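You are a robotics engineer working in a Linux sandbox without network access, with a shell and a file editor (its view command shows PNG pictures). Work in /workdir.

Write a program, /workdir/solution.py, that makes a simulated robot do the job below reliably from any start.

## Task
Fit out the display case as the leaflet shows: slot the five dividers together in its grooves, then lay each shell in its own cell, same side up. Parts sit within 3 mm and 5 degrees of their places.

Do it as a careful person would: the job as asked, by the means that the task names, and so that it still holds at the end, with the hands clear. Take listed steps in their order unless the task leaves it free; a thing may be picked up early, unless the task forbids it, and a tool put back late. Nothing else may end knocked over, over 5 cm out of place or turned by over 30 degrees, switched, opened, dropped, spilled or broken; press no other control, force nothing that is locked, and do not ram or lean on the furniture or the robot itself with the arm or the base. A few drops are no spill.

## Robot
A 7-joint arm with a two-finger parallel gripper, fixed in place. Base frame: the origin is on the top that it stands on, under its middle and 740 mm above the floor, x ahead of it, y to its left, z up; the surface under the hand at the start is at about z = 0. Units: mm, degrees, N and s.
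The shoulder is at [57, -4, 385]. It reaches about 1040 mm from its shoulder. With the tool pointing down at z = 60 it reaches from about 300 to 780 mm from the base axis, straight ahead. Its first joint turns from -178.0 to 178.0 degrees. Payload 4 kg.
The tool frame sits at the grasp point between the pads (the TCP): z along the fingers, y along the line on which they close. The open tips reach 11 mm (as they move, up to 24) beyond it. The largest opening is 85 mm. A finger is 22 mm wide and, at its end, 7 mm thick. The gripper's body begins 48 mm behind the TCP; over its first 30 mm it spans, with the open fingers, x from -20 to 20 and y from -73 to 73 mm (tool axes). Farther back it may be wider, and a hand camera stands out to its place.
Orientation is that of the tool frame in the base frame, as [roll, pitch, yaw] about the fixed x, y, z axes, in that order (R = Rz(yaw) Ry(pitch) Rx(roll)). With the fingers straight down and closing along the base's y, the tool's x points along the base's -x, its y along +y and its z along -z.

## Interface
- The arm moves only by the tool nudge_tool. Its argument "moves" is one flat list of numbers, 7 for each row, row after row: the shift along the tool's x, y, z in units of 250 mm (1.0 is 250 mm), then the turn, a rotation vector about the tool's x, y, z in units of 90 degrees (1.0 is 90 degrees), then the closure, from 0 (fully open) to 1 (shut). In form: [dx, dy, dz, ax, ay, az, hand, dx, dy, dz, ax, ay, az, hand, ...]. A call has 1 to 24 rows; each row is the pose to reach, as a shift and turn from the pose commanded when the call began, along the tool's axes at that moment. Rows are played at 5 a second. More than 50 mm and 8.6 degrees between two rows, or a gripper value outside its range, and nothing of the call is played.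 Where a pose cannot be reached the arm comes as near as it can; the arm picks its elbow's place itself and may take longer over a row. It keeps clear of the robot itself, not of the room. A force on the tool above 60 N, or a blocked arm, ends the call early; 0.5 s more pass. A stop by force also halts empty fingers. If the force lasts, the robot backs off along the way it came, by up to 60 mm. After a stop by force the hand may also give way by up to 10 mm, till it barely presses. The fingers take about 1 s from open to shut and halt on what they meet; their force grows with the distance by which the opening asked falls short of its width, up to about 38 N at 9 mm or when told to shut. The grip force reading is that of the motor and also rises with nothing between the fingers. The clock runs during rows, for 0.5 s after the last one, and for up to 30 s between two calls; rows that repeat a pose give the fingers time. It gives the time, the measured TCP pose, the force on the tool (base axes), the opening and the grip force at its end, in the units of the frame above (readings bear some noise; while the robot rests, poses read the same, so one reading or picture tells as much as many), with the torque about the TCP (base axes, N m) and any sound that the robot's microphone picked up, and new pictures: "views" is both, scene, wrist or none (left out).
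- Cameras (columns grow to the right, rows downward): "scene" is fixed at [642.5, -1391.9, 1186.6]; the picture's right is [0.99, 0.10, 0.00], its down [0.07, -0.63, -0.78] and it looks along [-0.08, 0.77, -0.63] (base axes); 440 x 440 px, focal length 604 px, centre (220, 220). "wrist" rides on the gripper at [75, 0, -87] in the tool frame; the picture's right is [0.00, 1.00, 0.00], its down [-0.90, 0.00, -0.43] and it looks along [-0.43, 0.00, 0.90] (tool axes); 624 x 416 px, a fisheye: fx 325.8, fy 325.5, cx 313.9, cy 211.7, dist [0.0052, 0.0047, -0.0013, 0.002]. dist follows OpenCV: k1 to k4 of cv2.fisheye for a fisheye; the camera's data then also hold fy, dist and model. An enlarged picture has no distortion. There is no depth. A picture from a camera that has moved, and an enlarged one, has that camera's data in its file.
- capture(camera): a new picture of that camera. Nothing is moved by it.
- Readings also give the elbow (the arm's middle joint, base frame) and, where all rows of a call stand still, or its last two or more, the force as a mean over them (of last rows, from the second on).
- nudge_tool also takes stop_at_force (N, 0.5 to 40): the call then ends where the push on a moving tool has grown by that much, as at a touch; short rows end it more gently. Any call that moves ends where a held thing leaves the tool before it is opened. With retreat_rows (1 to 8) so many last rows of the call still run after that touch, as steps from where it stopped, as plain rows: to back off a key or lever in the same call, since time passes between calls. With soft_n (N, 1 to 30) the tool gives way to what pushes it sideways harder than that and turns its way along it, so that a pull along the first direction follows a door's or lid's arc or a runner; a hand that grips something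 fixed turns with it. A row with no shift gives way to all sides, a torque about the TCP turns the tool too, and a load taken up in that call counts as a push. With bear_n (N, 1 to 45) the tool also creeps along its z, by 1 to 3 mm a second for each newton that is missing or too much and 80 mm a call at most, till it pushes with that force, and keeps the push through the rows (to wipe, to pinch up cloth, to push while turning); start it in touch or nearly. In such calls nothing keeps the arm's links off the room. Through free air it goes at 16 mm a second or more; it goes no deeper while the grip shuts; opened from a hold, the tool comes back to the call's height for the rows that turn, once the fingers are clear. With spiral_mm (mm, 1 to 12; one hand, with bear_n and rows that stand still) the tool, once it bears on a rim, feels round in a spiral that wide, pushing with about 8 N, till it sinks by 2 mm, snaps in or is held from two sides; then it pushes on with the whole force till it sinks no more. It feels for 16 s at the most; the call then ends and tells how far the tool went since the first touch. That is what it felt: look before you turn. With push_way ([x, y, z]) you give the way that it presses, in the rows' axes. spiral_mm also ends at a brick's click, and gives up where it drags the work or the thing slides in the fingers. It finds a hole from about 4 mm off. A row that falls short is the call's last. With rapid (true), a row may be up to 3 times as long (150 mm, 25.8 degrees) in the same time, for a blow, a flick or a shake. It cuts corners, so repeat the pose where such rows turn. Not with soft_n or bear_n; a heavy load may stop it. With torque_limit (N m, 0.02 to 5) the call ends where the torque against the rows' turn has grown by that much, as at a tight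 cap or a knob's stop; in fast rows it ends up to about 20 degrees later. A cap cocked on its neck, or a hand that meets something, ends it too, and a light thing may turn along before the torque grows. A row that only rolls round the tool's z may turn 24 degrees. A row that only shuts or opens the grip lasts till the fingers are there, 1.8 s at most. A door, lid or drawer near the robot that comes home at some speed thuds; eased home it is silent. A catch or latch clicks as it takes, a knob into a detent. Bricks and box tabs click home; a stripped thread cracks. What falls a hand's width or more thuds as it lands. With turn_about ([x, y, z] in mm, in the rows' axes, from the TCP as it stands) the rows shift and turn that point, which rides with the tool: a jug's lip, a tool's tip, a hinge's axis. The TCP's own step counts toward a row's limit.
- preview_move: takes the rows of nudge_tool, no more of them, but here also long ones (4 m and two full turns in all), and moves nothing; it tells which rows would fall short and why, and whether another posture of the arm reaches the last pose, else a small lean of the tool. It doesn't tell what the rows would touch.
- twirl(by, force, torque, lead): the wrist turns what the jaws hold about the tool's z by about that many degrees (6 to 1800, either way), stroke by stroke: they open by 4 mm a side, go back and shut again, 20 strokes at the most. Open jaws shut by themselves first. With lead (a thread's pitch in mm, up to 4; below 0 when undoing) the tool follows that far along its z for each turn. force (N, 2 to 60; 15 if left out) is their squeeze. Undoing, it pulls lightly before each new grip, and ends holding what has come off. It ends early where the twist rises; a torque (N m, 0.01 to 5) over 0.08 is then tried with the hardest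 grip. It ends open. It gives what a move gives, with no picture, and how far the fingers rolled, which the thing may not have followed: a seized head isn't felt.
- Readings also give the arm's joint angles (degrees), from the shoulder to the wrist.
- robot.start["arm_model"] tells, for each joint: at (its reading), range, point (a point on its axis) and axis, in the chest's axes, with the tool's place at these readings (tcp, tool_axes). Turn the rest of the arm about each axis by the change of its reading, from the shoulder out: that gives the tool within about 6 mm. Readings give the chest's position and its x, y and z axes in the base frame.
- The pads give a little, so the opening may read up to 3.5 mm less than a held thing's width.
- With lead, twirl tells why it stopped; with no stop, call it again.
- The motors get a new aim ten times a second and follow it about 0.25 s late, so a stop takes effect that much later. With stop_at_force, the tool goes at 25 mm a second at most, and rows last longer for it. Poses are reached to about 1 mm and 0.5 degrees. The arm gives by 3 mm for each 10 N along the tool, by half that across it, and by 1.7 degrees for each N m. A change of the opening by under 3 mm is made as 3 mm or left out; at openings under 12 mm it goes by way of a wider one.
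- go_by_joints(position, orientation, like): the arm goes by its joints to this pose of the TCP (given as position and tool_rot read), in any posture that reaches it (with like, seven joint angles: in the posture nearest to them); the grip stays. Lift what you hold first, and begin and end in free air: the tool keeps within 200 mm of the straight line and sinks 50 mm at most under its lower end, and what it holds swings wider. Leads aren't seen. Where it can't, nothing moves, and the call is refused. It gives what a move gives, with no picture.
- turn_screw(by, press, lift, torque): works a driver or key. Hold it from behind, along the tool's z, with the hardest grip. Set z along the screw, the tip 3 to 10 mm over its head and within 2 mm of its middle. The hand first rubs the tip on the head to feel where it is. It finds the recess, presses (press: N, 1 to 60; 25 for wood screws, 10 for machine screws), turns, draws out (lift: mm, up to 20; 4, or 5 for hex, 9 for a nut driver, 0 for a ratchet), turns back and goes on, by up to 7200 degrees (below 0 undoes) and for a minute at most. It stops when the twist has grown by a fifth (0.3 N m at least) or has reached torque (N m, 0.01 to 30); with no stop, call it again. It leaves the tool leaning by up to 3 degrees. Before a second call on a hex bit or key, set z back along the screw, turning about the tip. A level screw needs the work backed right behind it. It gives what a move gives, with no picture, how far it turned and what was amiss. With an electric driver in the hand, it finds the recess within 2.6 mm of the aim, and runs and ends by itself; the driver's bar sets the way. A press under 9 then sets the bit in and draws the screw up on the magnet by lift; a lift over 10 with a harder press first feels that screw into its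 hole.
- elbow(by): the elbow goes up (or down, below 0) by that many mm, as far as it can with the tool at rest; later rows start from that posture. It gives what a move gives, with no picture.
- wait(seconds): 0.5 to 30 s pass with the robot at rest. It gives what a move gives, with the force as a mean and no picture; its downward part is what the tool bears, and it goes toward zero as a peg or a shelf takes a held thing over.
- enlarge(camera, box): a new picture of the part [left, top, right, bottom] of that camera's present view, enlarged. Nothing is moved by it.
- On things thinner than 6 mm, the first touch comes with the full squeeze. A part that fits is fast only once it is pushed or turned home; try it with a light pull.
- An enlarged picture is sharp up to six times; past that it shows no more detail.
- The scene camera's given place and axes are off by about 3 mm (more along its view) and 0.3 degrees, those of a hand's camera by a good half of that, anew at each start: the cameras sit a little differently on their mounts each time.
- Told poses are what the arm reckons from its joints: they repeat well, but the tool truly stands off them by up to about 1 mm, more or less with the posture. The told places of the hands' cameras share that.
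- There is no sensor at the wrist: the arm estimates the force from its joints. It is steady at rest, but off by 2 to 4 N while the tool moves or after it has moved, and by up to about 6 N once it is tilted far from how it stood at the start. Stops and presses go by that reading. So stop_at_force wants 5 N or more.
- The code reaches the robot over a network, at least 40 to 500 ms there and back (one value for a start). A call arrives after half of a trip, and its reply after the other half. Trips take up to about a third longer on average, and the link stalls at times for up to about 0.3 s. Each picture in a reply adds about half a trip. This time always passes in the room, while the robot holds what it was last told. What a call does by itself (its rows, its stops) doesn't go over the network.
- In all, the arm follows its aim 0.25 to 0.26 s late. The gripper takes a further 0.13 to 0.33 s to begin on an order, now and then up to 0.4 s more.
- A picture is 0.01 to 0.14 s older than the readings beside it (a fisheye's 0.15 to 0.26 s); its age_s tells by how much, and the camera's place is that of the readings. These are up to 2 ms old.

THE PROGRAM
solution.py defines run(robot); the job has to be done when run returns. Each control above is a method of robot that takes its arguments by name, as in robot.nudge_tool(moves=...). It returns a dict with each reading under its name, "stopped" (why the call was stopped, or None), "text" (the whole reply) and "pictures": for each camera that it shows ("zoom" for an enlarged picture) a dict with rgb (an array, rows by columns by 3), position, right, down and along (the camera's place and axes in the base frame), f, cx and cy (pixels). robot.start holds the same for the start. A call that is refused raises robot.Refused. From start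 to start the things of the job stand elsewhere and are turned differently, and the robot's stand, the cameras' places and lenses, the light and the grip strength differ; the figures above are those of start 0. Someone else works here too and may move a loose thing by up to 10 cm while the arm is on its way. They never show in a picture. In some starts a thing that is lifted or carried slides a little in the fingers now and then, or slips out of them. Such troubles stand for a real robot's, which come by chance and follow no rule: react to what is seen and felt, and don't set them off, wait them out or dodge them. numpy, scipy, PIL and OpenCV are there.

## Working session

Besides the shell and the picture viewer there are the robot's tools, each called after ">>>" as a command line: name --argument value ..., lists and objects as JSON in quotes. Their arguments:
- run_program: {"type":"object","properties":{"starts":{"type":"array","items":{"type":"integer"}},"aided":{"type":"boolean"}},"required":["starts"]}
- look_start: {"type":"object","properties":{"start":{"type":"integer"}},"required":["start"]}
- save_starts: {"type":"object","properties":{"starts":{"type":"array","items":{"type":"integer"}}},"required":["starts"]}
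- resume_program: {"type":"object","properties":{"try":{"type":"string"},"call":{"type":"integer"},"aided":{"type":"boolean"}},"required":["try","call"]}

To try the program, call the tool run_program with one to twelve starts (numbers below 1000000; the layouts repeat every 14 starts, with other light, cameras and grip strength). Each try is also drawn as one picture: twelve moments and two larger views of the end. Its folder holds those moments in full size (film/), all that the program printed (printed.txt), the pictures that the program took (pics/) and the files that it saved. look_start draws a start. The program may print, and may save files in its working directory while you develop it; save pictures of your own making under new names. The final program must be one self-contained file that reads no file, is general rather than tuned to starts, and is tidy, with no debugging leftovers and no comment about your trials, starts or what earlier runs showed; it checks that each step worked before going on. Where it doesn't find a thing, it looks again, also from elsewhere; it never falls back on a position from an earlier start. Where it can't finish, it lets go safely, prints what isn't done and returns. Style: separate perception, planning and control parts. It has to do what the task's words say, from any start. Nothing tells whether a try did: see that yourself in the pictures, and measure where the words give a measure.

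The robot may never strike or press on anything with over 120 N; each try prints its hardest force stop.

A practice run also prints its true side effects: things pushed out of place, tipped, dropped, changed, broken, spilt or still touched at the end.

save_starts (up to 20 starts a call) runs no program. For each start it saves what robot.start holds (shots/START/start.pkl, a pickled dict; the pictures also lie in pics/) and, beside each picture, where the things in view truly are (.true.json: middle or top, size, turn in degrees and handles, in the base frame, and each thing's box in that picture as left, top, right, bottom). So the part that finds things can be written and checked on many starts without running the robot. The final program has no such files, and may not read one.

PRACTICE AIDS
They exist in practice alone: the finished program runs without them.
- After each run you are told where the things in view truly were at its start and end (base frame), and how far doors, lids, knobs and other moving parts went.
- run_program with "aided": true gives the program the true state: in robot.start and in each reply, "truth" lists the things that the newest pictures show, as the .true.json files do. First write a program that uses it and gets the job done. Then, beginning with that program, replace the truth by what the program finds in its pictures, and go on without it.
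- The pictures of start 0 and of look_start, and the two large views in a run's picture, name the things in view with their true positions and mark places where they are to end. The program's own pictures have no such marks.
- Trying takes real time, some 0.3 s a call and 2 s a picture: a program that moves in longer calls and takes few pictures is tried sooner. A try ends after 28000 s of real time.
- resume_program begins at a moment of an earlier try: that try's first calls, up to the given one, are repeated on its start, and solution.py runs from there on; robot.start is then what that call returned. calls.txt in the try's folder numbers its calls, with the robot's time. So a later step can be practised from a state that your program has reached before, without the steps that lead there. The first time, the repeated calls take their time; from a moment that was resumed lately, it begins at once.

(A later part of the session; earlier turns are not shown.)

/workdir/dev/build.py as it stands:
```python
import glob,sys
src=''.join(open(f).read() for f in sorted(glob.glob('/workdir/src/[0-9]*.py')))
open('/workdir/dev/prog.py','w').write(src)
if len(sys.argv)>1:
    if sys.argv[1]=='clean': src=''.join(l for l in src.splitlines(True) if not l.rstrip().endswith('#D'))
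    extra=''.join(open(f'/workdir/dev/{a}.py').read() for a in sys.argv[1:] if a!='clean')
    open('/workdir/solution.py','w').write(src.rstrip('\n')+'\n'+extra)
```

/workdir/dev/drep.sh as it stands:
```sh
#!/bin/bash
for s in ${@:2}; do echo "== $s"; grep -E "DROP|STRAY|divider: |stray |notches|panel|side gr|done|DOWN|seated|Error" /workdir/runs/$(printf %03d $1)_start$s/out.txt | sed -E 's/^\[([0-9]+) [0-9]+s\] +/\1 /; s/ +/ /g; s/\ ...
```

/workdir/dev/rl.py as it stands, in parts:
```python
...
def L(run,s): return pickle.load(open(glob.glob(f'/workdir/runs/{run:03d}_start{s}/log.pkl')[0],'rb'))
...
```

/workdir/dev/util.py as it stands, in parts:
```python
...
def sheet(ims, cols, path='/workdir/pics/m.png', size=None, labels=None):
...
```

```bash
cd /workdir/dev; W=3200 ./drep.sh 39 573 580 581
```

```text
== 573
31 DROP row 4 of 9 [343. 326.5 120.7] | 31 back: the arm stopped on its way | 50 stray [-10.7 1.7 12.8 0.1 -4.2 -1.8] [9.6, 6.0, 11.0] | 50 STRAY [374.9 301.8 27.8] -4.4 [0.07 -0.03 1. ] | 54 stray grip [0. -1. 11.] 21.7 | 58 stray gripped 4.8 | 97 DOWN -0.1 | 100 seated 1.0 | 144 DROP row 4 of 7 [340.3 266. 120.8] | 144 front: the arm stopped on its way | 163 stray [5.9 1. 13.7 0.5 0.9 84.5] [17.6, 24.0, 23.6] | 163 notches [16. 478.] -1 | 163 STRAY [369.5 292.9 28.7] -2.5 [-0.02 -1. -0.1 ] | 167 stray grip [-8. -18. -13.] 38.4 | 171 stray gripped 21.8 | 174 panel 1 0.0 | 192 side gripped 4.8 | 234 DOWN 0.0 | 237 seated 1.0 | 254 DROP row 10 of 30 [336.4 297.3 120.7] | 254 left: the arm stopped on its way | 273 stray [-1.4 0.1 19.6 0.2 0.4 -89.8] [23.4, 22.0, 19.7] | 273 notches [126. 125.] | 273 STRAY [347.4 298.2 34.6] 69.2 [-0.01 -1. 0. ] | 277 stray grip [-0. -19. -11.] 38.0 | 281 stray gripped 21.8 | 284 panel 1 0.0 | 300 side gripped 4.8 | 355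 DOWN -2.5 | 358 seated 1.0 | 376 DROP row 13 of 43 [370. 294.4 120.4] | 376 middle: the arm stopped on its way | 395 stray [-2.2 -0.7 18.1 0.2 -0.2 91.2] [18.4, 21.6, 16.2] | 395 notches [89. 93.] | 395 STRAY [389.1 295. 33.1] -67.3 [0. -1. 0.02] | 399 stray grip [-0. -19. -11.] 38.1 | 403 stray gripped 21.8 | 406 panel 1 0.0 | 423 side gripped 4.8 | 472 DOWN -0.4 | 475 seated 1.0 | 490 right: it doesn't stand where it did | 509 stray [-0.2 0.3 4.3 0. -0.3 5. ] [0.3, 6.2, 5.4] | 509 STRAY [74.8 216.2 19.3] -1.5 [0. 0.09 1. ] | 521 right: it doesn't stand where it did | 540 stray [-1.8 0.3 4.5 0. -0.1 5.2] [0.3, 6.1, 5.8] | 540 STRAY [74. 216.5 19.5] -1.5 [0. 0.09 1. ] | 553 right: it doesn't stand where it did | 572 stray [0.7 -0.6 2.5 0.5 -1.1 5.2] [0.4, 5.7, 5.7] | 572 STRAY [75.7 215.8 17.5] -1.0 [0.02 0.09 1. ] | 611 stray grip [85. 2. 13.] 23.0 | 615 stray gripped 5.2 | 642 DROP row 17 of 41 [398. 293.3 120.7] | 642 right: the arm stopped on its way | 661 stray [-6.4 -0.9 26.6 0.7 -1.6 3.2] [8.3, 6.7, 12.4] | 661 STRAY [392.4 291.1 41.6] 77.2 [0.03 0.06 1. ] | 665 stray grip [0. 1. 11.] 22.2 | 669 stray gripped 4.8 | 720 DOWN -0.1 | 723 seated 1.0 | 883 done False | 

== 580
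31 DROP row 2 of 10 [258.9 298.1 120.9] | 31 back: the arm stopped on its way | 50 stray [0.9 -0.5 9.1 0.1 -5. 91.2] [16.0, 21.4, 20.5] | 50 notches [85. 382.] | 50 STRAY [182.8 329.6 24.1] 3.1 [0.09 -1. 0.02] | 54 stray grip [-0. -19. -11.] 38.1 | 58 stray gripped 22.1 | 61 panel 1 0.0 | 78 side gripped 4.8 | 120 DOWN -0.2 | 123 seated 0.99 | 169 DROP row 4 of 7 [349.9 250.8 121.5] | 169 front: the arm stopped on its way | 188 stray [5.4 -0.7 5.1 0.8 4.7 -96.2] [17.4, 20.2, 22.3] | 188 notches [23. 493.] | 188 STRAY [371.9 265. 19.9] 8.3 [-0.08 0.99 0.11] | 192 stray grip [0. 18. -9.] 38.4 | 196 stray gripped 22.1 | 199 panel 1 0.0 | 213 side gripped 4.8 | 247 DOWN -0.0 | 250 seated 0.99 | 267 DROP row 10 of 25 [331.6 279.4 120.3] | 267 left: the arm stopped on its way | 286 stray [1.8 -0.1 15.2 0.5 5.9 2.9] [9.1, 5.4, 13.4] | 286 STRAY [327.3 279. 30.2] 15.5 [-0.1 0.05 0.99] | 290 stray grip [-0. 1. 11.] 22.1 | 294 stray gripped 4.8 | 341 DOWN -0.8 | 344 seated 1.0 | 362 DROP row 17 of 43 [374.1 285.1 121. ] | 362 middle: the arm stopped on its way | 381 stray [3. 0.1 19.8 0.5 0.1 -90.4] [17.9, 21.6, 20.9] | 381 notches [137. 141.] -3 | 381 STRAY [389.1 287.3 34.8] -73.0 [-0. 1. 0.01] | 385 stray grip [0. 19. -11.] 38.0 | 389 stray gripped 22.1 | 392 panel 1 0.0 | 408 side gripped 4.8 | 457 DOWN -2.7 | 460 seated 1.0 | 508 DROP row 10 of 16 [432.9 292.7 120.4] | 508 right: the arm stopped on its way | 527 stray [20.3 1.8 18.1 0.6 -0.5 -89.5] [16.7, 19.2, 18.1] | 527 notches [88. 80.] | 527 STRAY [435.8 299. 33.1] -56.4 [0.01 -1. 0.01] | 531 stray grip [-0. -19. -11.] 32.0 | 535 stray gripped 22.1 | 538 panel 1 0.0 | 555 side gripped 4.8 | 604 DOWN -0.4 | 607 seated 1.0 | 768 done False | 

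== 581
31 DROP row 2 of 9 [314. 303.5 121.8] | 31 back: the arm stopped on its way | 50 stray [4.1 -1.2 19.2 -0.4 -7. 3.4] [6.7, 6.7, 10.2] | 50 STRAY [214.5 323.8 34.2] 2.6 [0.12 0.06 0.99] | 54 stray grip [-0. 1. 11.] 22.3 | 58 stray gripped 5.2 | 97 DOWN 0.0 | 100 seated 1.0 | 144 DROP row 3 of 7 [358.7 268.5 121.3] | 144 front: the arm stopped on its way | 163 stray [-4.2 -0.2 21.3 0. 0.1 -0.6] [10.1, 6.4, 11.6] | 163 STRAY [386.1 276.3 36.3] -1.5 [-0. -0.01 1. ] | 167 stray grip [0. -0. 11.] 21.2 | 171 stray gripped 4.8 | 197 front: the arm stopped on its way | 216 stray [-1.4 1.2 -3.1 -0.7 0.2 5. ] [7.6, 6.6, 12.7] | 216 STRAY [382.3 112.2 11.9] -0.7 [-0. 0.09 1. ] | 220 stray grip [0. 2. 11.] 22.9 | 224 stray gripped 4.8 | 264 DOWN -0.0 | 267 seated 1.0 | 284 DROP row 10 of 32 [354.8 299.1 120.3] | 284 left: the arm stopped on its way | 303 stray [4.1 -1.5 18.9 -0.7 -0.1 90.2] [23.1, 21.9, 21.1] | 303 notches [111. 111.] -3 | 303 STRAY [336.8 298.2 33.9] 69.8 [0. 1. -0.] | 307 stray grip [0. 19. -11.] 38.0 | 311 stray gripped 22.0 | 314 panel 1 0.0 | 331 side gripped 4.8 | 377 DOWN -3.1 | 380 seated 1.0 | 398 DROP row 6 of 43 [387.3 298.2 120.5] | 398 middle: the arm stopped on its way | 417 stray [-0.6 -0. 24. -0.1 10.4 -4. ] [11.8, 7.4, 10.8] | 417 STRAY [389.1 295. 39. ] -0.1 [-0.18 -0.07 0.98] | 421 stray grip [-0. -2. 11.] 22.5 | 425 stray gripped 4.8 | 451 middle: the arm stopped on its way | 470 stray [0.2 1.2 -2.7 -0.6 0.5 5.5] [8.3, 6.9, 13.1] | 470 STRAY [385.2 113.4 12.3] -0.6 [-0.01 0.1 1. ] | 474 stray grip [0. 2. 11.] 23.1 | 478 stray gripped 4.8 | 525 DOWN -0.6 | 528 seated 1.0 | 571 DROP row 12 of 41 [405.8 298.6 120.4] | 571 right: the arm stopped on its way | 590 stray [-3.9 -1.4 18.3 -0. -0.1 -90.3] [18.2, 17.6, 14.1] | 590 notches [154. 48.] -1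 | 590 STRAY [400.8 298.4 33.3] -45.0 [0. -1. -0.] | 594 stray grip [46. -21. -11.] 32.0 | 598 stray gripped 22.0 | 601 panel 1 0.0 | 618 side gripped 4.8 | 664 DOWN -0.1 | 667 seated 1.0 | 827 done False | 
```

```bash
cd /workdir/runs; for d in 02[6-9]_* 03[0-8]_*; do f=$d/out.txt; [ -f $f ] || continue; grep -q DROP $f && continue; grep -q INJ $f && continue; l=$(grep -m1 -n "STRAY" $f); [ -z "$l" ] && continue; c=$(grep -m1 "overview" $f | sed -E 's/.*overview [^ ]+ [^ ]+ (\([^)]*\)) (\([^)]*\)).*/\1 \2/'); s=$(grep -m1 "STOP.*\(left\|leaves\|slip\|fell\)" $f | sed -E 's/.*STOP (.{20}).*(\[[^]]*\]) (\[[^]]*\]) \[.*/\2/' ); echo "$d $c slip@$s $(echo $l | sed -E 's/.*STRAY//') n=$(grep -c STRAY $f) $(tail -1 $f | cut -c1-40)"; done
```

```text
027_start414 (492.0, -73.0, -45.0) (238.0, 154.0, -28.1) slip@[ 395.1 -158.1   97.9]  [ 395.1 -158.2 47.6] -44.5 [-0. 0.39 0.92] n=13 [592 992s] not done: middle short divide
034_start509 (468.0, -61.0, -48.4) (252.0, 169.0, -48.7) slip@[357.7  81.5 120.8]  [324.1 154.7 17.1] -49.2 [ 0. -0.99 -0.1 ] n=1 [701 1196s] done
036_start533 (476.0, -60.0, -41.1) (229.0, 177.0, -22.9) slip@[ 354.5 -202.1  112.5]  [ 152.1 -359.2 22.2] -11.0 [-0.31 0.95 0.02] n=13 [643 775s] not done: right short divider
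036_start535 (484.0, -46.0, -45.2) (247.0, 191.0, -46.7) slip@[ 345.7 -176.9   61. ]  [ 346.7 -177. 11.4] -45.4 [-0.02 0.1 0.99] n=1 [683 1052s] done
036_start537 (468.0, -59.0, -47.9) (249.0, 170.0, -48.0) slip@[226.6 130.1  69.6]  [218.7 140. 19.9] -48.2 [0. 0.08 1. ] n=2 [785 1078s] done
036_start538 (376.0, 285.0, 7.5) (28.0, 302.0, 2.6) slip@[178.2 309.9 120.6]  [103.7 319.1 15.8] -0.6 [0.03 1. 0.08] n=3 [800 1090s] done
036_start539 (389.0, 304.0, -0.1) (79.0, 308.0, 2.8) slip@[446.7 114.3 110.3]  [ 348. -149.1 10.2] 35.5 [-0.31 0.95 -0.01] n=10 [710 984s] not done: right short divider
037_start551 (467.0, -61.0, -48.0) (248.0, 167.0, -48.2) slip@  [477.7 -50.6 32.3] 42.2 [ 0.07 -0.02 1. ] n=2 [613 996s] not done: right short divider
037_start553 (387.0, 301.0, 0.0) (77.0, 305.0, 2.7) slip@[357.7 115.3  60.8]  [383.1 115.6 9. ] 0.6 [-0. 0. 1.] n=1 [688 851s] done
037_start554 (492.0, -76.0, -45.1) (241.0, 153.0, -28.5) slip@[207.1 122.1  70. ]  [220.2 115.5 20.6] -28.6 [0.01 0.04 1. ] n=1 [692 1118s] done
037_start556 (489.0, -64.0, -41.3) (248.0, 165.0, -46.7) slip@[305.  216.9 121.6]  [293.8 207. 13.6] -47.1 [ 0.01 0.99 -0.11] n=2 [800 1086s] done
038_start564 (480.0, -69.0, -47.9) (250.0, 147.0, -45.1) slip@[ 320.8 -174.5  113.4]  [ 337.3 -190.4 9.7] -48.1 [0. 0.06 1. ] n=1 [652 933s] done
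038_start565 (468.0, -59.0, -48.1) (250.0, 170.0, -48.4) slip@[ 327.8 -185.1   61. ]  [ 327.4 -185.4 12.4] -48.7 [ 0.01 -0.08 1. ] n=1 [864 1166s] done
038_start571 (478.0, -74.0, -42.2) (240.0, 186.0, -39.7) slip@[290.  245.1  69.2]  [289.6 246.2 19.7] -39.9 [0. 0.06 1. ] n=1 [664 862s] done
```

```bash
cd /workdir/dev; W=2600 ./drep.sh 39 576 582 572 579
```

```text
== 576
31 DROP row 6 of 9 [345.6 333.1 121.4] | 31 back: the arm stopped on its way | 50 stray [4.3 0.7 12. -0.2 -0.5 -86.6] [16.4, 21.9, 21.1] | 50 notches [539. 23.] | 50 STRAY [375.2 340.7 27. ] -1.7 [0.01 -1. 0.06] | 54 stray grip [-0. -19. -10.] 38.3 | 58 stray gripped 22.0 | 61 panel 1 0.0 | 78 side gripped 4.7 | 150 DOWN 0.0 | 153 seated 1.0 | 197 DROP row 2 of 7 [342.3 272.1 121.4] | 197 front: the arm stopped on its way | 216 stray [-0.1 9.6 24.3 -0.2 0.1 7.3] [6.4, 6.1, 13.8] | 216 STRAY [372.5 215.7 39.3] -1.7 [-0. 0.13 0.99] | 220 stray grip [0. 3. 11.] 11.3 | 224 stray gripped 4.7 | 267 DOWN -0.1 | 270 seated 1.0 | 286 DROP row 11 of 43 [359.3 302.2 121. ] | 286 left: the arm stopped on its way | 305 stray [3.9 -0.8 17.3 1. 0.5 -90.9] [17.2, 20.6, 16.7] | 305 notches [104. 92.] -2 | 305 STRAY [394. 305.3 32.3] -68.0 [-0.01 -1. -0.01] | 309 stray grip [0. -19. -11.] 32.1 | 313 stray gripped 22.0 | 316 panel 1 0.0 | 333 side gripped 4.7 | 386 DOWN -0.3 | 389 seated 1.0 | 408 DROP row 10 of 28 [373.3 302.2 120.2] | 408 middle: the arm stopped on its way | 427 stray [3.4 -1.7 16.9 -0.2 -0.4 89.9] [17.1, 18.6, 17.0] | 427 notches [51. 239.] | 427 STRAY [353.1 330. 31.9] 25.3 [0.01 -1. -0. ] | 431 stray grip [6. -21. -11.] 38.0 | 435 stray gripped 22.0 | 438 panel 1 0.0 | 457 side gripped 4.7 | 506 DOWN -0.2 | 509 seated 1.0 | 555 DROP row 10 of 15 [434.2 299. 120.5] | 555 right: the arm stopped on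 its way | 576 stray [-7.9 0.5 20.7 -0.4 0.7 -15.5] [11.7, 8.9, 3.2] | 576 STRAY [430.2 300.8 35.7] -79.9 [-0.01 -0.27 0.96] | 580 stray grip [-0. -6. 10.] 26.7 | 584 stray gripped 5.3 | 624 right: it has shifted in the fingers | 674 right: it has shifted in the fingers | 719 right: it has shifted in the fingers | 768 right: it has shifted in the fingers | 819 right: it has shifted in the fingers | 860 right: it has shifted in the fingers | 860 not done right | 

== 582
32 DROP row 10 of 12 [491.5 -32.8 120.6] | 32 back: the arm stopped on its way | 51 stray [3.4 0. 17.4 0.6 -0.6 -26.9] [11.9, 12.4, 6.0] | 51 STRAY [510.5 -50.2 32.4] -45.9 [0.01 -0.45 0.89] | 55 stray grip [0. -10. 9.] 30.4 | 59 stray gripped 5.2 | 96 DOWN 0.1 | 99 seated 0.99 | 115 DROP row 3 of 11 [478. -68. 120.6] | 115 front: the arm stopped on its way | 134 stray [-0.9 -0.9 14.8 0.5 1.8 87.1] [17.7, 19.9, 16.8] | 134 notches [316. 102.] | 134 STRAY [385.1 -7.8 29.7] -29.5 [-0.03 1. 0.05] | 138 stray grip [23. 19. -10.] 38.2 | 142 stray gripped 22.1 | 145 panel 1 0.0 | 159 side gripped 4.8 | 207 DOWN -0.2 | 210 seated 1.0 | 227 DROP row 10 of 35 [470.8 -54. 120.5] | 227 left: the arm stopped on its way | 246 stray [2. -1.7 17.5 -0. 0.2 86.4] [8.7, 14.1, 18.9] | 246 notches [70. 116.] | 246 STRAY [461.4 -44.8 32.5] 42.0 [-0. -1. -0.06] | 250 stray grip [0. -19. -12.] 38.3 | 254 stray gripped 22.1 | 257 panel 1 0.0 | 273 side gripped 4.8 | 282 left: the case is not where it was | 329 DOWN 0.2 | 332 seated 0.97 | 348 DROP row 17 of 19 [493.5 -71.2 120.8] | 348 middle: the arm stopped on its way | 368 stray [-8.8 -1.2 19.3 0.8 -1.1 5.1] [7.8, 4.2, 10.0] | 368 STRAY [490.4 -74.5 34.3] 44.3 [0.02 0.09 1. ] | 372 stray grip [0. 2. 11.] 22.9 | 376 stray gripped 4.8 | 428 DOWN 3.9 | 431 seated 0.9 | 473 DROP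 row 10 of 20 [527.9 -110.9 120.7] | 473 right: the arm stopped on its way | 494 stray [-3.1 1.2 31.2 2. -14.8 24.3] [3.0, 10.3, 14.1] | 494 STRAY [521.8 -147. 46.2] 11.0 [0.25 0.4 0.88] | 498 stray grip [0. 9. 9.] 29.6 | 504 right: the fingers met something on their way down | 523 stray [10.6 0.3 38. -0.7 -8.3 92.3] [7.1, 4.5, 10.6] | 523 notches [140. 48.] | 523 STRAY [505.4 -100.5 53. ] -78.7 [0.14 0.99 -0.04] | 527 stray grip [-0. 19. -12.] 38.2 | 531 stray gripped 22.1 | 534 panel 1 0.0 | 541 right: the case is not where it was | 542 panel 1 0.0 | 558 side gripped 4.8 | 590 right: it met something above the case | 626 right: it met something above the case | 662 right: it met something above the case | 698 right: it met something above the case | 713 not done right | 

== 572
32 DROP row 4 of 9 [483. -27.3 120.9] | 32 back: the arm stopped on its way | 51 stray [14.4 1.4 16.5 -0.8 5.6 3. ] [8.2, 6.3, 13.3] | 51 STRAY [442.3 -23.7 31.5] -48.8 [-0.1 0.05 0.99] | 55 stray grip [0. 1. 11.] 22.1 | 59 stray gripped 4.8 | 101 DOWN 0.8 | 104 seated 0.99 | 143 DROP row 1 of 7 [462.6 -50.3 120.8] | 143 front: the arm stopped on its way | 162 stray [-0.1 12.4 29.1 1.7 -3.3 89.8] [10.0, 7.8, 13.8] | 162 notches [39. 40.] | 162 STRAY [407.3 -142.1 44.6] -44.8 [0.06 -1. -0. ] | 166 stray grip [8. -19. -11.] 38.0 | 170 stray gripped 4.8 | 205 stray [0.5 0.1 -11.3 -0.4 -0.1 89. ] [16.7, 19.7, 20.9] | 205 notches [391. 16.] -1 | 205 STRAY [344.8 -205. 3.7] -45.4 [0. 1. 0.02] | 211 stray grip [0. 19. -11.] 38.1 | 215 stray gripped 22.0 | 218 panel 1 0.0 | 233 side gripped 4.8 | 275 DOWN 0.2 | 278 seated 1.0 | 294 DROP row 13 of 42 [471.6 -58.5 121. ] | 294 left: the arm stopped on its way | 313 stray [1.2 2.7 19.6 0.3 -0.2 -85.2] [23.2, 22.8, 20.7] | 313 notches [145. 128.] | 313 STRAY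 [494.2 -80.4 34.6] 46.8 [0. -1. 0.08] | 317 stray grip [0. -18. -9.] 38.3 | 321 stray gripped 22.0 | 324 panel 1 0.0 | 335 left: it met something on its way down | 336 panel 1 0.0 | 350 side gripped 5.2 | 360 left: it met something on its way down | 369 left: it met something on its way down | 378 left: it met something on its way down | 387 left: it met something on its way down | 396 left: it met something on its way down | 405 left: it met something on its way down | 414 left: it met something on its way down | 423 left: it met something on its way down | 432 left: it met something on its way down | 441 left: it met something on its way down | 450 left: it met something on its way down | 459 left: it met something on its way down | 459 not done left | 

== 579
31 DROP row 1 of 9 [392.8 33.6 120.4] | 31 back: the arm stopped on its way | 50 stray [8.2 -0.8 13.9 -0.1 -4.6 4.2] [5.3, 7.1, 12.5] | 50 STRAY [336.9 115.2 28.9] -48.1 [0.08 0.07 0.99] | 54 stray grip [-0. 2. 11.] 22.6 | 58 stray gripped 4.8 | 98 DOWN 0.1 | 101 seated 1.0 | 140 DROP row 0 of 7 [417.9 -62.6 119.3] | 140 front: the arm stopped on its way | 159 stray [0.1 -0.1 -2. 0. 0.4 -5. ] [8.5, 6.2, 7.6] | 159 STRAY [363.9 -149.5 13. ] -48.0 [-0.01 -0.09 1. ] | 163 stray grip [23. -2. 11.] 16.9 | 167 stray gripped 4.8 | 216 DOWN -0.1 | 219 seated 1.0 | 235 DROP row 18 of 44 [450.1 -41.6 120.7] | 235 left: the arm stopped on its way | 254 stray [-4. -0.5 22.9 0.6 0.1 -10.5] [16.6, 8.7, 7.4] | 254 STRAY [454. -46. 37.9] 47.1 [-0. -0.18 0.98] | 258 stray grip [-0. -4. 11.] 24.9 | 262 stray gripped 4.8 | 275 left: it met something on its way down | 284 left: it met something on its way down | 293 left: it met something on its way down | 302 left: it met something on its way down | 311 left: it met something on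 its way down | 320 left: it met something on its way down | 329 left: it met something on its way down | 338 left: it met something on its way down | 347 left: it met something on its way down | 356 left: it met something on its way down | 365 left: it met something on its way down | 374 left: it met something on its way down | 383 left: it met something on its way down | 392 left: it met something on its way down | 392 not done left | 
```

```bash
cd /workdir/runs; for d in 034_* 036_* 037_* 038_*; do f=$d/out.txt; m=$(grep -E "^\[[0-9]+ [0-9]+s\] [a-z][a-z ]+: " $f | sed -E 's/^\[([0-9]+) [0-9]+s\] +/\1 /; s/ (long|short) divider//' | head -6 | tr '\n' '|'); [ -n "$m" ] && echo "$d $m"; done
```

```text
034_start503 299 red scallop: the fingers missed it|
034_start504 326 blue mussel: the fingers met something on their way down|
034_start506 198 right: the arm stopped on its way|420 violet snail: the fingers missed it|
034_start509 31 back: the arm stopped on its way|
034_start510 339 blue mussel: the fingers missed it|
036_start533 220 right: the arm stopped on its way|252 right: the fingers missed it|287 right: the fingers missed it|322 right: the fingers missed it|354 right: the fingers missed it|386 right: the fingers missed it|
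036_start534 207 right: the arm can't get down to it|
036_start535 228 right: the arm stopped on its way|
036_start537 60 front: the arm stopped on its way|228 right: the arm stopped on its way|399 red scallop: the fingers met something on their way down|
036_start538 30 back: the arm stopped on its way|138 front: the arm stopped on its way|318 right: it doesn't stand where it did|
036_start539 209 right: the arm stopped on its way|246 right: it is nowhere to be seen|283 right: it is nowhere to be seen|320 right: it is nowhere to be seen|357 right: it is nowhere to be seen|413 right: the fingers missed it|
037_start551 193 middle: it hasn't stayed in its grooves|243 middle: it doesn't stand where it did|381 right: it met something above the case|417 right: it met something above the case|453 right: it met something above the case|489 right: it met something above the case|
037_start552 222 right: the arm can't get down to it|
037_start553 88 front: the arm stopped on its way|494 cream turret: the fingers missed it|
037_start554 69 front: the arm stopped on its way|486 cream turret: the fingers missed it|
037_start556 143 left: the arm stopped on its way|653 tiger cowrie: the arm stopped on its way|
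038_start562 226 right: the arm can't get down to it|609 teal turban: the fingers missed it|
038_start564 79 front: the arm stopped on its way|
038_start565 236 right: the arm stopped on its way|308 right: it has shifted in the fingers|350 right: it has shifted in the fingers|631 black periwinkle: the fingers missed it|
038_start566 202 right: the arm can't get down to it|
038_start568 352 orange whelk: the fingers missed it|
038_start571 115 left: the arm stopped on its way|
```

```bash
cd /workdir; cat src/12_shells.py | cut -c1-160 | head -60; cat dev/sdrop.py; ls runs | grep ^035
```

```text
# ---------------------------------------------------------------------------------------------
# The shells as the leaflet shows them
# ---------------------------------------------------------------------------------------------

@dataclass(frozen=True)
class Shell:
    """A shell's frame lies level at half its height; in its cell, that frame is square with the case.

    `tones` are against those of the felt. `grip` is the direction in which the jaws hold it steadily.
    `period` is the turn after which it looks the same. `radii` is its outline in tenths of a mm.
    """
    name: str
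    column: int
    row: int
    height: float
    tones: tuple
    grip: float
    period: float
    radii: str

    @property
    def cell(self):
        return Pose([CELL_PITCH * (self.column - 1.5), CELL_PITCH * (1 - self.row), self.level])

    @property
    def level(self):
        return FLOOR + self.height / 2

    @cached_property
    def outline(self):
        """Evenly spaced points of the outline and their outward normals."""
        radii = np.array(self.radii.split(), float) / 10.0
        angles = np.linspace(0.0, 2 * np.pi, len(radii), endpoint=False)
        corners = radii * np.exp(1j * angles)
        run = np.cumsum(np.abs(corners - np.roll(corners, 1)))
        points = np.interp(np.linspace(0.0, run[-1], 180, endpoint=False), run, corners, period=run[-1])
        normals = -1j * (np.roll(points, -1) - np.roll(points, 1))
        return [np.column_stack([c.real, c.imag, np.zeros(len(c))]) for c in (points, normals / np.abs(normals))]


SHELLS = (
    Shell("red scallop", 0, 0, 16.0, (0.9, -0.07, 0.2), 56.0, 360.0, """
        172 177 170 160 154 154 159 165 166 162 154 147 142 142 146 153 159 162 160 155 148 145 147 153 163 171 170
        163 157 155 161 167 168 160 149 145 143 144 144 143 139 135 130 126 125 128 128 129 131 132 133 134 135 137
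        139 142 145 149 154 156 156 157 154 155 153 149 147 144 141 139 135 129 130 131 132 135 137 138 138 138 139
        139 142 150 158 162 161 157 157 162"""),
    Shell("white cockle", 1, 0, 22.0, (0.16, 0.05, 0.95), 145.0, 360.0, """
        143 150 151 145 142 147 152 149 141 140 146 150 146 138 138 145 149 146 138 137 145 150 146 139 139 147 149
        143 138 141 146 143 137 135 137 140 137 133 130 131 133 133 131 128 128 130 132 133 132 132 134 136 138 140
        142 143 145 147 148 149 149 149 149 148 147 145 144 142 140 139 138 137 136 134 133 133 135 136 134 133 133
        136 140 140 137 137 142 147 146 141"""),
    Shell("blue mussel", 2, 0, 17.0, (-0.06, 0.47, 0.1), 152.0, 360.0, """
        121 126 132 139 145 152 160 167 174 180 185 190 194 196 198 199 199 198 195 192 187 181 175 167 158 149 142
        135 129 123 117 113 109 106 103 100 98 96 95 93 93 92 92 92 93 94 96 98 101 104 107 112 117 124 132 141 151
        163 177 190 197 193 182 168 156 145 136 128 122 116 111 108 104 102 99 98 96 95 95 95 95 95 96 98 100 103
        105 109 112 117"""),
    Shell("yellow clam", 3, 0, 17.0, (0.28, -0.63, 0.7), 58.0, 360.0, """
        168 163 161 155 152 149 144 141 140 136 133 133 132 129 128 130 131 130 130 132 135 136 137 142 145 147 152

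import zlib
SEED = 1
_rng = None; _armed = [None]; _done = set()
_pick0 = ShellLayer._pick
def _pick1(self, shell, frame, grip):
    _pick0(self, shell, frame, grip)
    if shell not in _done:
        _done.add(shell)
        if _rng.random() < 0.2: _armed[0] = [1, _rng.random(), shell.name]
ShellLayer._pick = _pick1
_follow0 = Arm.follow
def _follow1(self, poses, **o):
    if _armed[0] is not None:
        if _armed[0][0] > 0:
            _armed[0][0] -= 1
            return _follow0(self, poses, **o)
        r = int(_armed[0][1] * (len(poses) - 1)); name = _armed[0][2]; _armed[0] = None
        if r > 18: _follow0(self, poses[:r - 10]); poses = poses[r - 10:]; r = 10
        part = (poses + [poses[-1]] * 4)[:r + 3]; rows = np.array(self._rows(part)).reshape(-1, 7); rows[r:, 6] = max(0.0, self.closure - 0.25)
        self.robot.nudge_tool(moves=rows.ravel().tolist(), views="none"); self.aim = part[-1]
        _follow0(self, [self.aim] * 3); print('DROP', name, 'row', r, 'of', len(poses), self.pose.at)
        return False
    return _follow0(self, poses, **o)
Arm.follow = _follow1
_run1 = _run
def _run(robot):
    global _rng
    _rng = np.random.default_rng(SEED + zlib.crc32(robot.start['pictures']['scene']['rgb'].tobytes()))
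    _run1(robot)
035_start521
035_start522
035_start523
035_start524
```

```bash
cd /workdir/runs; for s in 521 522 523 524; do echo == $s; grep -E "DROP|: |done" 035_start$s/out.txt | grep -v STOP | cut -c1-110 | head -12; done; ls 035_start521 035_start521/film; cat ../dev/rl.py ../dev/util.py
```

```text
== 521
[42 66s] back long divider: it didn't go into its grooves
[155 185s] left short divider: the arm stopped on its way
[572 780s] DROP black periwinkle row 1 of 6 [ 578.3 -130.1   79.9]
[572 780s] black periwinkle: the arm stopped on its way
[615 881s] black periwinkle: it is nowhere to be seen
[654 983s] black periwinkle: it is nowhere to be seen
[681 1070s] black periwinkle: it is nowhere to be seen
[737 1177s] DROP green urchin row 3 of 9 [428.4 -77.5  79.9]
[737 1177s] green urchin: the arm stopped on its way
[939 1441s] green urchin: the fingers met something on their way down
[1083 1574s] done
== 522
[422 616s] black periwinkle: the fingers missed it
[607 852s] done
== 523
[287 494s] white cockle: the fingers met something on their way down
[516 901s] DROP tiger cowrie row 0 of 10 [ 624.6 -214.2   81.6]
[516 901s] tiger cowrie: the arm stopped on its way
[679 1162s] done
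== 524
[418 563s] DROP violet snail row 1 of 7 [428.5 253.   80.6]
[418 563s] violet snail: the arm stopped on its way
[457 669s] violet snail: it is nowhere to be seen
[480 754s] violet snail: it is nowhere to be seen
[503 840s] violet snail: it is nowhere to be seen
[526 925s] violet snail: it is nowhere to be seen
[549 1010s] violet snail: it is nowhere to be seen
[742 1327s] violet snail: it is nowhere to be seen
[765 1413s] violet snail: it is nowhere to be seen
[788 1499s] violet snail: it is nowhere to be seen
[811 1586s] violet snail: it is nowhere to be seen
[834 1671s] violet snail: it is nowhere to be seen
035_start521:
calls.txt
ends.pkl
film
film.png
log.pkl
out.txt
pics
printed.txt
solution.py

035_start521/film:
00_0s.png
01_53s.png
02_102s.png
03_163s.png
04_255s.png
05_390s.png
06_540s.png
07_706s.png
08_876s.png
09_1087s.png
10_1337s.png
11_1574s.png
from prog import *
import pickle,glob
np.set_printoptions(suppress=True,linewidth=200)
def L(run,s): return pickle.load(open(glob.glob(f'/workdir/runs/{run:03d}_start{s}/log.pkl')[0],'rb'))
def pose(r): return Pose(r['position'],turn('xyz',r['tool_rot']))
def rv(R): return Rotation.from_matrix(R).as_rotvec(degrees=True)
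def view(log,i,mount=np.zeros(6)):
    n,k,r=log[i]; j=i
    while 'position' not in log[j][2]: j-=1
    p=r['pictures']; pic=p.get('zoom') or p.get('wrist')
    return View(pic,pose(log[j][2]),log[j][2]['gripper_width']).remounted(np.array(mount))
import numpy as np, cv2, pickle, json, glob
def load(run):
    return pickle.load(open(glob.glob(f'/workdir/runs/{run:03d}_*/log.pkl')[0],'rb'))
def sheet(ims, cols, path='/workdir/pics/m.png', size=None, labels=None):
    if size: ims=[cv2.resize(i,(size,int(size*i.shape[0]/i.shape[1])),interpolation=cv2.INTER_AREA if size<i.shape[1] else cv2.INTER_CUBIC) for i in ims]
    ims=[np.dstack([i]*3) if i.ndim==2 else i for i in ims]
    h=max(i.shape[0] for i in ims); w=max(i.shape[1] for i in ims)
    rows=-(-len(ims)//cols); W=np.zeros((rows*h,cols*w,3),np.uint8)
    for k,i in enumerate(ims):
        y,x=(k//cols)*h,(k%cols)*w; W[y:y+i.shape[0],x:x+i.shape[1]]=np.clip(i,0,255)
        if labels: cv2.putText(W,str(labels[k]),(x+4,y+16),0,0.5,(255,255,0),1,cv2.LINE_AA)
    cv2.imwrite(path,W[...,::-1])
def project(pic,P):
    P=np.asarray(P,float); A=np.array([pic['right'],pic['down'],pic['along']]); c=(P-pic['position'])@A.T
    if pic.get('model')=='fisheye':
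        r=np.hypot(c[...,0],c[...,1])+1e-9; t=np.arctan2(r,c[...,2]); k=pic['dist']
        d=t*(1+k[0]*t**2+k[1]*t**4+k[2]*t**6+k[3]*t**8)
        return np.stack([pic['f']*d*c[...,0]/r+pic['cx'],pic['fy']*d*c[...,1]/r+pic['cy']],-1)
    return np.stack([pic['f']*c[...,0]/c[...,2]+pic['cx'],pic['f']*c[...,1]/c[...,2]+pic['cy']],-1)
def ray(pic,uv):
    uv=np.asarray(uv,float); A=np.array([pic['right'],pic['down'],pic['along']])
    x=(uv[...,0]-pic['cx'])/pic['f']; y=(uv[...,1]-pic['cy'])/pic.get('fy',pic['f'])
    if pic.get('model')=='fisheye':
        d=np.hypot(x,y)+1e-12; t=d.copy(); k=pic['dist']
        for _ in range(5): t=d/(1+k[0]*t**2+k[1]*t**4+k[2]*t**6+k[3]*t**8)
        c=np.stack([np.sin(t)*x/d,np.sin(t)*y/d,np.cos(t)],-1)
    else: c=np.stack([x,y,np.ones_like(x)],-1)
    c=c@A; return c/np.linalg.norm(c,axis=-1,keepdims=True)
def hit(pic,uv,z):
    r=ray(pic,uv); return pic['position']+r*((z-pic['position'][2])/r[...,2:3])
def ortho(pic,c,z,hw,hh,res,yaw=0):
    u=np.arange(-hw,hw+1e-6,res); v=np.arange(hh,-hh-1e-6,-res); U,V=np.meshgrid(u,v); a=np.radians(yaw)
    P=np.stack([c[0]+U*np.cos(a)-V*np.sin(a),c[1]+U*np.sin(a)+V*np.cos(a),U*0+z],-1)
    m=project(pic,P).astype(np.float32)
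    return cv2.remap(pic['rgb'],m[...,0],m[...,1],cv2.INTER_CUBIC)
```

```bash
cd /workdir/dev; python3 build.py; cat > q1.py <<'E'
from rl import *; from util import sheet
ims=[];lab=[]
for run,s,after in ((35,521,572),(35,521,737),(35,523,516),(35,524,418),(37,556,653)):
    log=L(run,s)
    z=[i for i,(n,k,r) in enumerate(log) if n=='enlarge']
    b=[i for i in z if i<after][-1:]; a=[i for i in z if i>after][:4]
    for i in b+a:
        ims.append(cv2.resize(log[i][2]['pictures']['zoom']['rgb'],(260,260))); lab.append(f'{s} {i}')
sheet(ims,5,labels=lab)
E
python3 q1.py
```

```text
(no output)
```

View /workdir/pics/m.png

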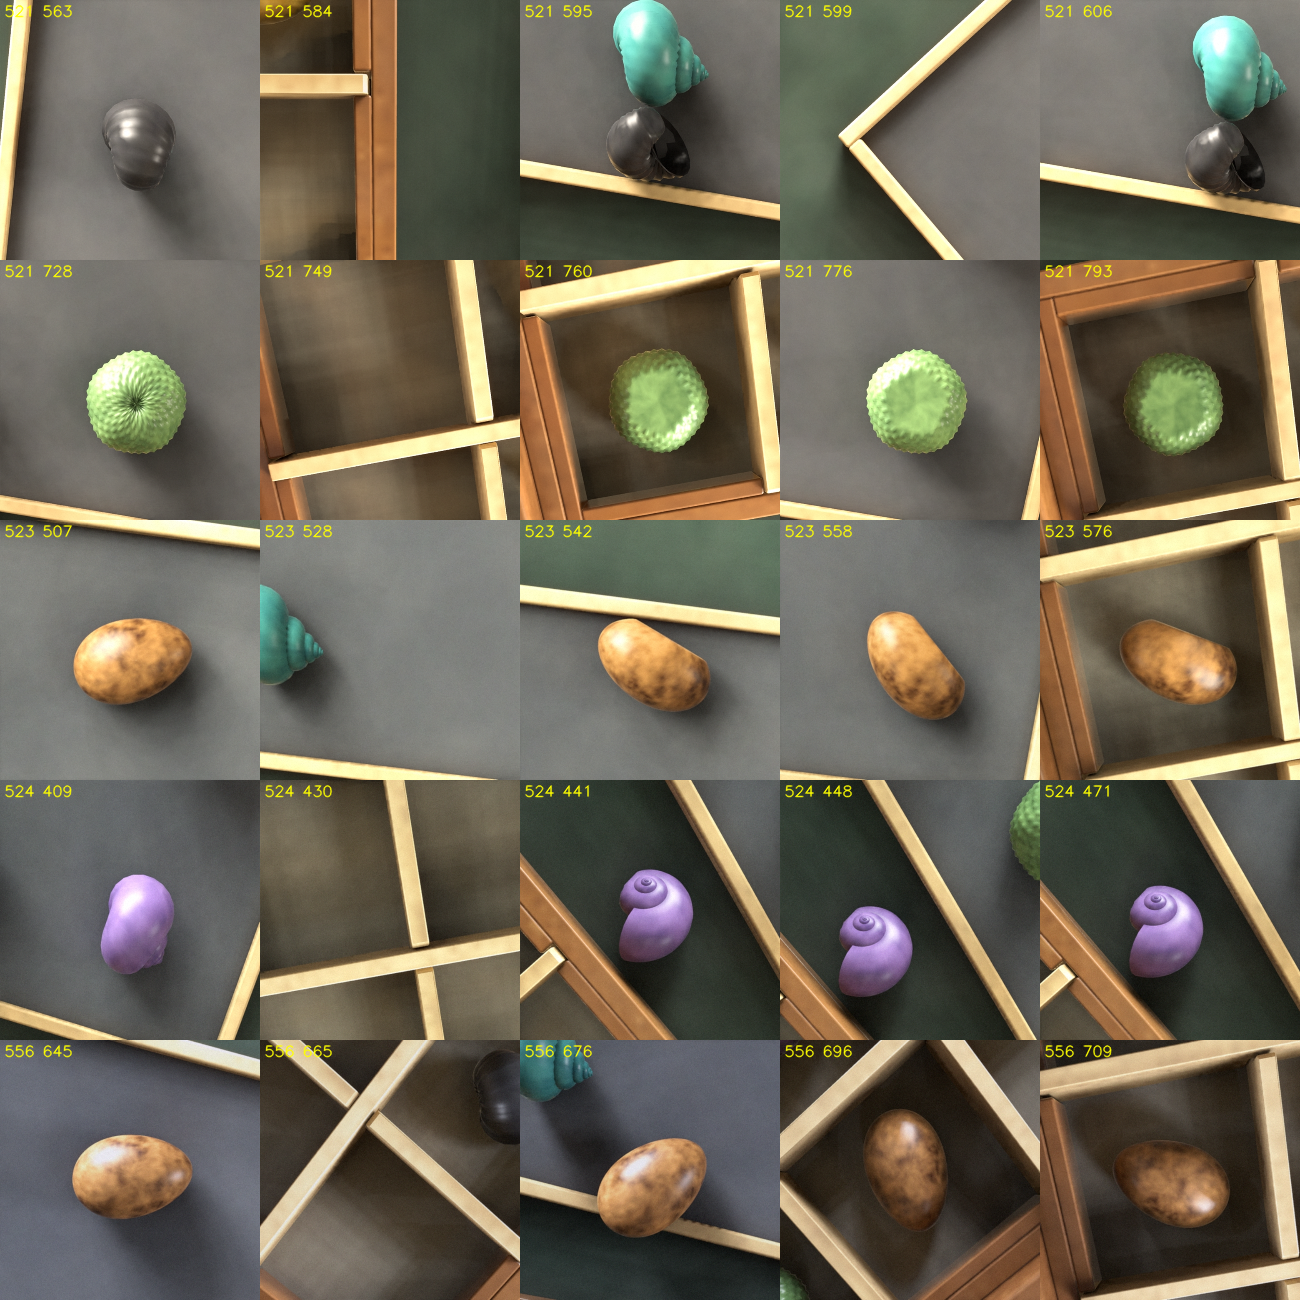

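```bash
cd /workdir; cat src/20_view.py; grep -n 'Shell("' src/12_shells.py; sed -n 1,60p src/22_coarse.py; cat dev/ed.py
```

```text
# ---------------------------------------------------------------------------------------------
# Perception: pictures
# ---------------------------------------------------------------------------------------------

class View:
    """A picture with its camera. `hand` and `opening` tell where the fingers hide things."""

    def __init__(self, picture, hand=None, opening=FULL_OPENING):
        self.rgb = np.asarray(picture["rgb"], np.float32)
        self.focal = np.array([picture["f"], picture.get("fy", picture["f"])], float)
        self.centre = np.array([picture["cx"], picture["cy"]], float)
        self.fisheye = np.array(picture["dist"], float) if picture.get("model") == "fisheye" else None
        axes = np.array([picture[name] for name in ("right", "down", "along")], float).T
        self.told = Pose(picture["position"], Rotation.from_matrix(axes).as_matrix())
        self.camera = self.told
        self.hand = hand
        self.opening = opening

    def remounted(self, mount):
        """The same picture, with its camera shifted and tilted by the six numbers of `mount`."""
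        view = copy.copy(self)
        view.camera = self.told * Pose(mount[:3], Rotation.from_rotvec(mount[3:], degrees=True).as_matrix())
        return view

    def pixels(self, points):
        local = self.camera.local(points)
        if self.fisheye is None:
            plane = local[..., :2] / np.maximum(local[..., 2:], 1e-3)
        else:
            radius = np.linalg.norm(local[..., :2], axis=-1, keepdims=True) + 1e-9
            angle = np.arctan2(radius, local[..., 2:])
            plane = local[..., :2] / radius * angle * np.polyval([*self.fisheye[::-1], 1.0], angle ** 2)
        return plane * self.focal + self.centre

    def sample(self, points):
        """Colours seen toward a two-dimensional array of points."""
        pixels = np.clip(self.pixels(points), -9.0, 9999.0).astype(np.float32)
        return cv2.remap(self.rgb, pixels[..., 0], pixels[..., 1], cv2.INTER_CUBIC,
                         borderMode=cv2.BORDER_REPLICATE).clip(0.0, 255.0)

    def sees(self, points, held=False):
        """Which points lie inside the picture and are not hidden by the hand."""
        pixels = self.pixels(points)
        inside = np.all((pixels > 2) & (pixels < np.array(self.rgb.shape[1::-1]) - 3), axis=-1)
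        if self.hand is None:
            return inside
        rays = self.hand.local(points) - CAMERA_OFFSET
        tip, half = tip_depth(self.opening), self.opening / 2
        for x in (12.0, 0.0, -12.0):
            crossing = CAMERA_OFFSET + rays * ((x - CAMERA_OFFSET[0]) / np.minimum(rays[..., :1], -1e-3))
            side, depth = np.abs(crossing[..., 1]), crossing[..., 2]
            outer = half + np.where(depth > tip - 32.0, 18.0, 75.0)
            inside &= ~(((depth < tip + 4.0) & (side > half - 2.5) & (side < outer)) | (depth < -38.0))
        if held:
            inside &= np.abs(rays[..., 1]) > 0.07 * np.linalg.norm(rays, axis=-1)
        return inside

    def footprint(self, points):
        """Size of one pixel at these points."""
        return np.linalg.norm(np.asarray(points) - self.camera.at, axis=-1) / self.focal[0]

    def plan(self, frame, half_size, pitch):
        """The picture redrawn on the plane of `frame`, rows along its v: points, colours, validity."""
        steps = [np.arange(-round(half / pitch), round(half / pitch) + 1) * pitch for half in half_size]
        u, v = np.meshgrid(*steps)
        points = frame.world(np.dstack([u, v, np.zeros_like(u)]))
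        return points, self.sample(points), self.sees(points)


def tones(rgb):
    """Redness, blueness and brightness on a log scale, where a change of light is an offset."""
    logs = np.log(np.asarray(rgb, np.float32) + 8.0)
    return np.stack([logs[..., 0] - logs[..., 1], logs[..., 2] - logs[..., 1], logs.mean(-1)], -1)


def exposed(tone, gain):
    """The tones that a colour shows once it is brighter by `gain`, where a channel may be cut off."""
    red, blue, light = tone
    logs = np.array([red, 0.0, blue]) + light + gain - (red + blue) / 3
    return tones(np.minimum(np.exp(logs) - 8.0, 255.0))


def likeness(picture, tone, spread):
    return np.exp(-0.5 * np.sum(((picture - tone) / spread) ** 2, axis=-1))

44:    Shell("red scallop", 0, 0, 16.0, (0.9, -0.07, 0.2), 56.0, 360.0, """
49:    Shell("white cockle", 1, 0, 22.0, (0.16, 0.05, 0.95), 145.0, 360.0, """
54:    Shell("blue mussel", 2, 0, 17.0, (-0.06, 0.47, 0.1), 152.0, 360.0, """
59:    Shell("yellow clam", 3, 0, 17.0, (0.28, -0.63, 0.7), 58.0, 360.0, """
64:    Shell("orange whelk", 0, 1, 20.0, (0.65, -0.63, 0.2), 125.0, 360.0, """
69:    Shell("violet snail", 1, 1, 22.0, (0.38, 0.51, 0.5), 91.0, 360.0, """
74:    Shell("cream turret", 2, 1, 17.0, (0.33, -0.23, 0.5), 137.0, 360.0, """
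78:    Shell("black periwinkle", 3, 1, 20.0, (0.15, 0.12, -0.15), 95.0, 360.0, """
83:    Shell("green urchin", 0, 2, 20.0, (-0.09, -0.32, 0.3), 132.0, 72.0, """
88:    Shell("tiger cowrie", 1, 2, 20.0, (0.49, -0.35, 0.25), 150.0, 360.0, """
93:    Shell("pink conch", 2, 2, 22.0, (0.5, 0.1, 0.8), 137.0, 360.0, """
98:    Shell("teal turban", 3, 2, 22.0, (-0.42, 0.06, 0.25), 108.0, 360.0, """

# ---------------------------------------------------------------------------------------------
# Perception: finding the case, the rack, the tray and the leaflet
# ---------------------------------------------------------------------------------------------

# Tones against those of the table's felt.
DARK_WOOD, LIGHT_WOOD = (0.55, -0.25, 0.15), (0.40, -0.30, 0.70)
LINING, RACK_BASE, TRAY_BASE = (0.20, 0.03, 0.65), (0.35, -0.05, -0.40), (0.17, 0.13, 0.22)
PAPER = (0.20, 0.05, 0.90)
TONE_WEIGHTS = np.array([1.0, 0.7, 0.3], np.float32)


@dataclass(frozen=True)
class Fixture:
    """How a thing looks from above: rectangles (u, v, size along u, size along v, tones)."""
    name: str
    height: float
    period: float
    patches: tuple

    def painted(self, pitch):
        half = [round((max(abs(p[i]) + p[i + 2] / 2 for p in self.patches) + 10.0) / pitch) for i in (0, 1)]
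        u, v = np.meshgrid(*[np.arange(-n, n + 1) * pitch for n in half])
        picture = np.zeros(u.shape + (3,), np.float32)
        for mid_u, mid_v, size_u, size_v, tone in self.patches:
            cover = (np.clip((size_u / 2 - np.abs(u - mid_u)) / pitch + 0.5, 0, 1)
                     * np.clip((size_v / 2 - np.abs(v - mid_v)) / pitch + 0.5, 0, 1))[..., None]
            picture += (cover * (tone - picture)).astype(np.float32)
        return picture


CASE = Fixture("case", 20.0, 360.0, (
    (0, 0, 2 * CASE_OUTSIDE[0], 2 * CASE_OUTSIDE[1], DARK_WOOD),
    (0, FRONT_PANEL[1] + 6, 2 * FRONT_PANEL[0], 12, DARK_WOOD),
    (0, 0, 2 * CASE_INSIDE[0], 2 * CASE_INSIDE[1], LINING)))
RACK = Fixture("rack", 15.0, 180.0, (
    (0, 0, *RACK_SIZE, LIGHT_WOOD),
    (0, 0, RACK_SIZE[0] - 10, RACK_SIZE[1] - 10, RACK_BASE),
    *((0, offset, length, 8, LIGHT_WOOD) for offset, length in RACK_SLOTS)))
TRAY = Fixture("tray", 10.0, 180.0, (
    (0, 0, *TRAY_SIZE, LIGHT_WOOD),
    (0, 0, TRAY_SIZE[0] - 10, TRAY_SIZE[1] - 10, TRAY_BASE)))


def felt_tones(picture, valid):
    """Tones of the felt: the greener half of what is seen."""
    seen = picture[valid]
    return np.median(seen[seen[:, 0] <= np.median(seen[:, 0])], axis=0)


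def match_fixture(view, fixture, centre, span, yaws, pitch):
    """Best match of the fixture within `span` of `centre`: its correlation and its frame."""
    model = cv2.GaussianBlur(fixture.painted(pitch), (0, 0), 1.0) * TONE_WEIGHTS
    half_model = np.array(model.shape[1::-1]) // 2
    radius = span + np.hypot(*half_model) * pitch
    points, colours, valid = view.plan(Pose([*centre[:2], fixture.height]), (radius, radius), pitch)
    if valid.sum() < 100:
        return 0.0, Pose.flat(*centre[:2], 0.0)
    picture = tones(colours)
    picture = np.clip(picture - felt_tones(picture, valid), -1.0, 1.0) * valid[..., None]
def sub(f,a,b,n=1):
    p=f'/workdir/src/{f}'; t=open(p).read(); assert a in t,(f,a); open(p,'w').write(t.replace(a,b) if n==0 else t.replace(a,b,n))
def cut(f,a,b,new):
    p=f'/workdir/src/{f}'; t=open(p).read(); i=t.index(a); j=t.index(b,i) if b else len(t); open(p,'w').write(t[:i]+new+t[j:])
```

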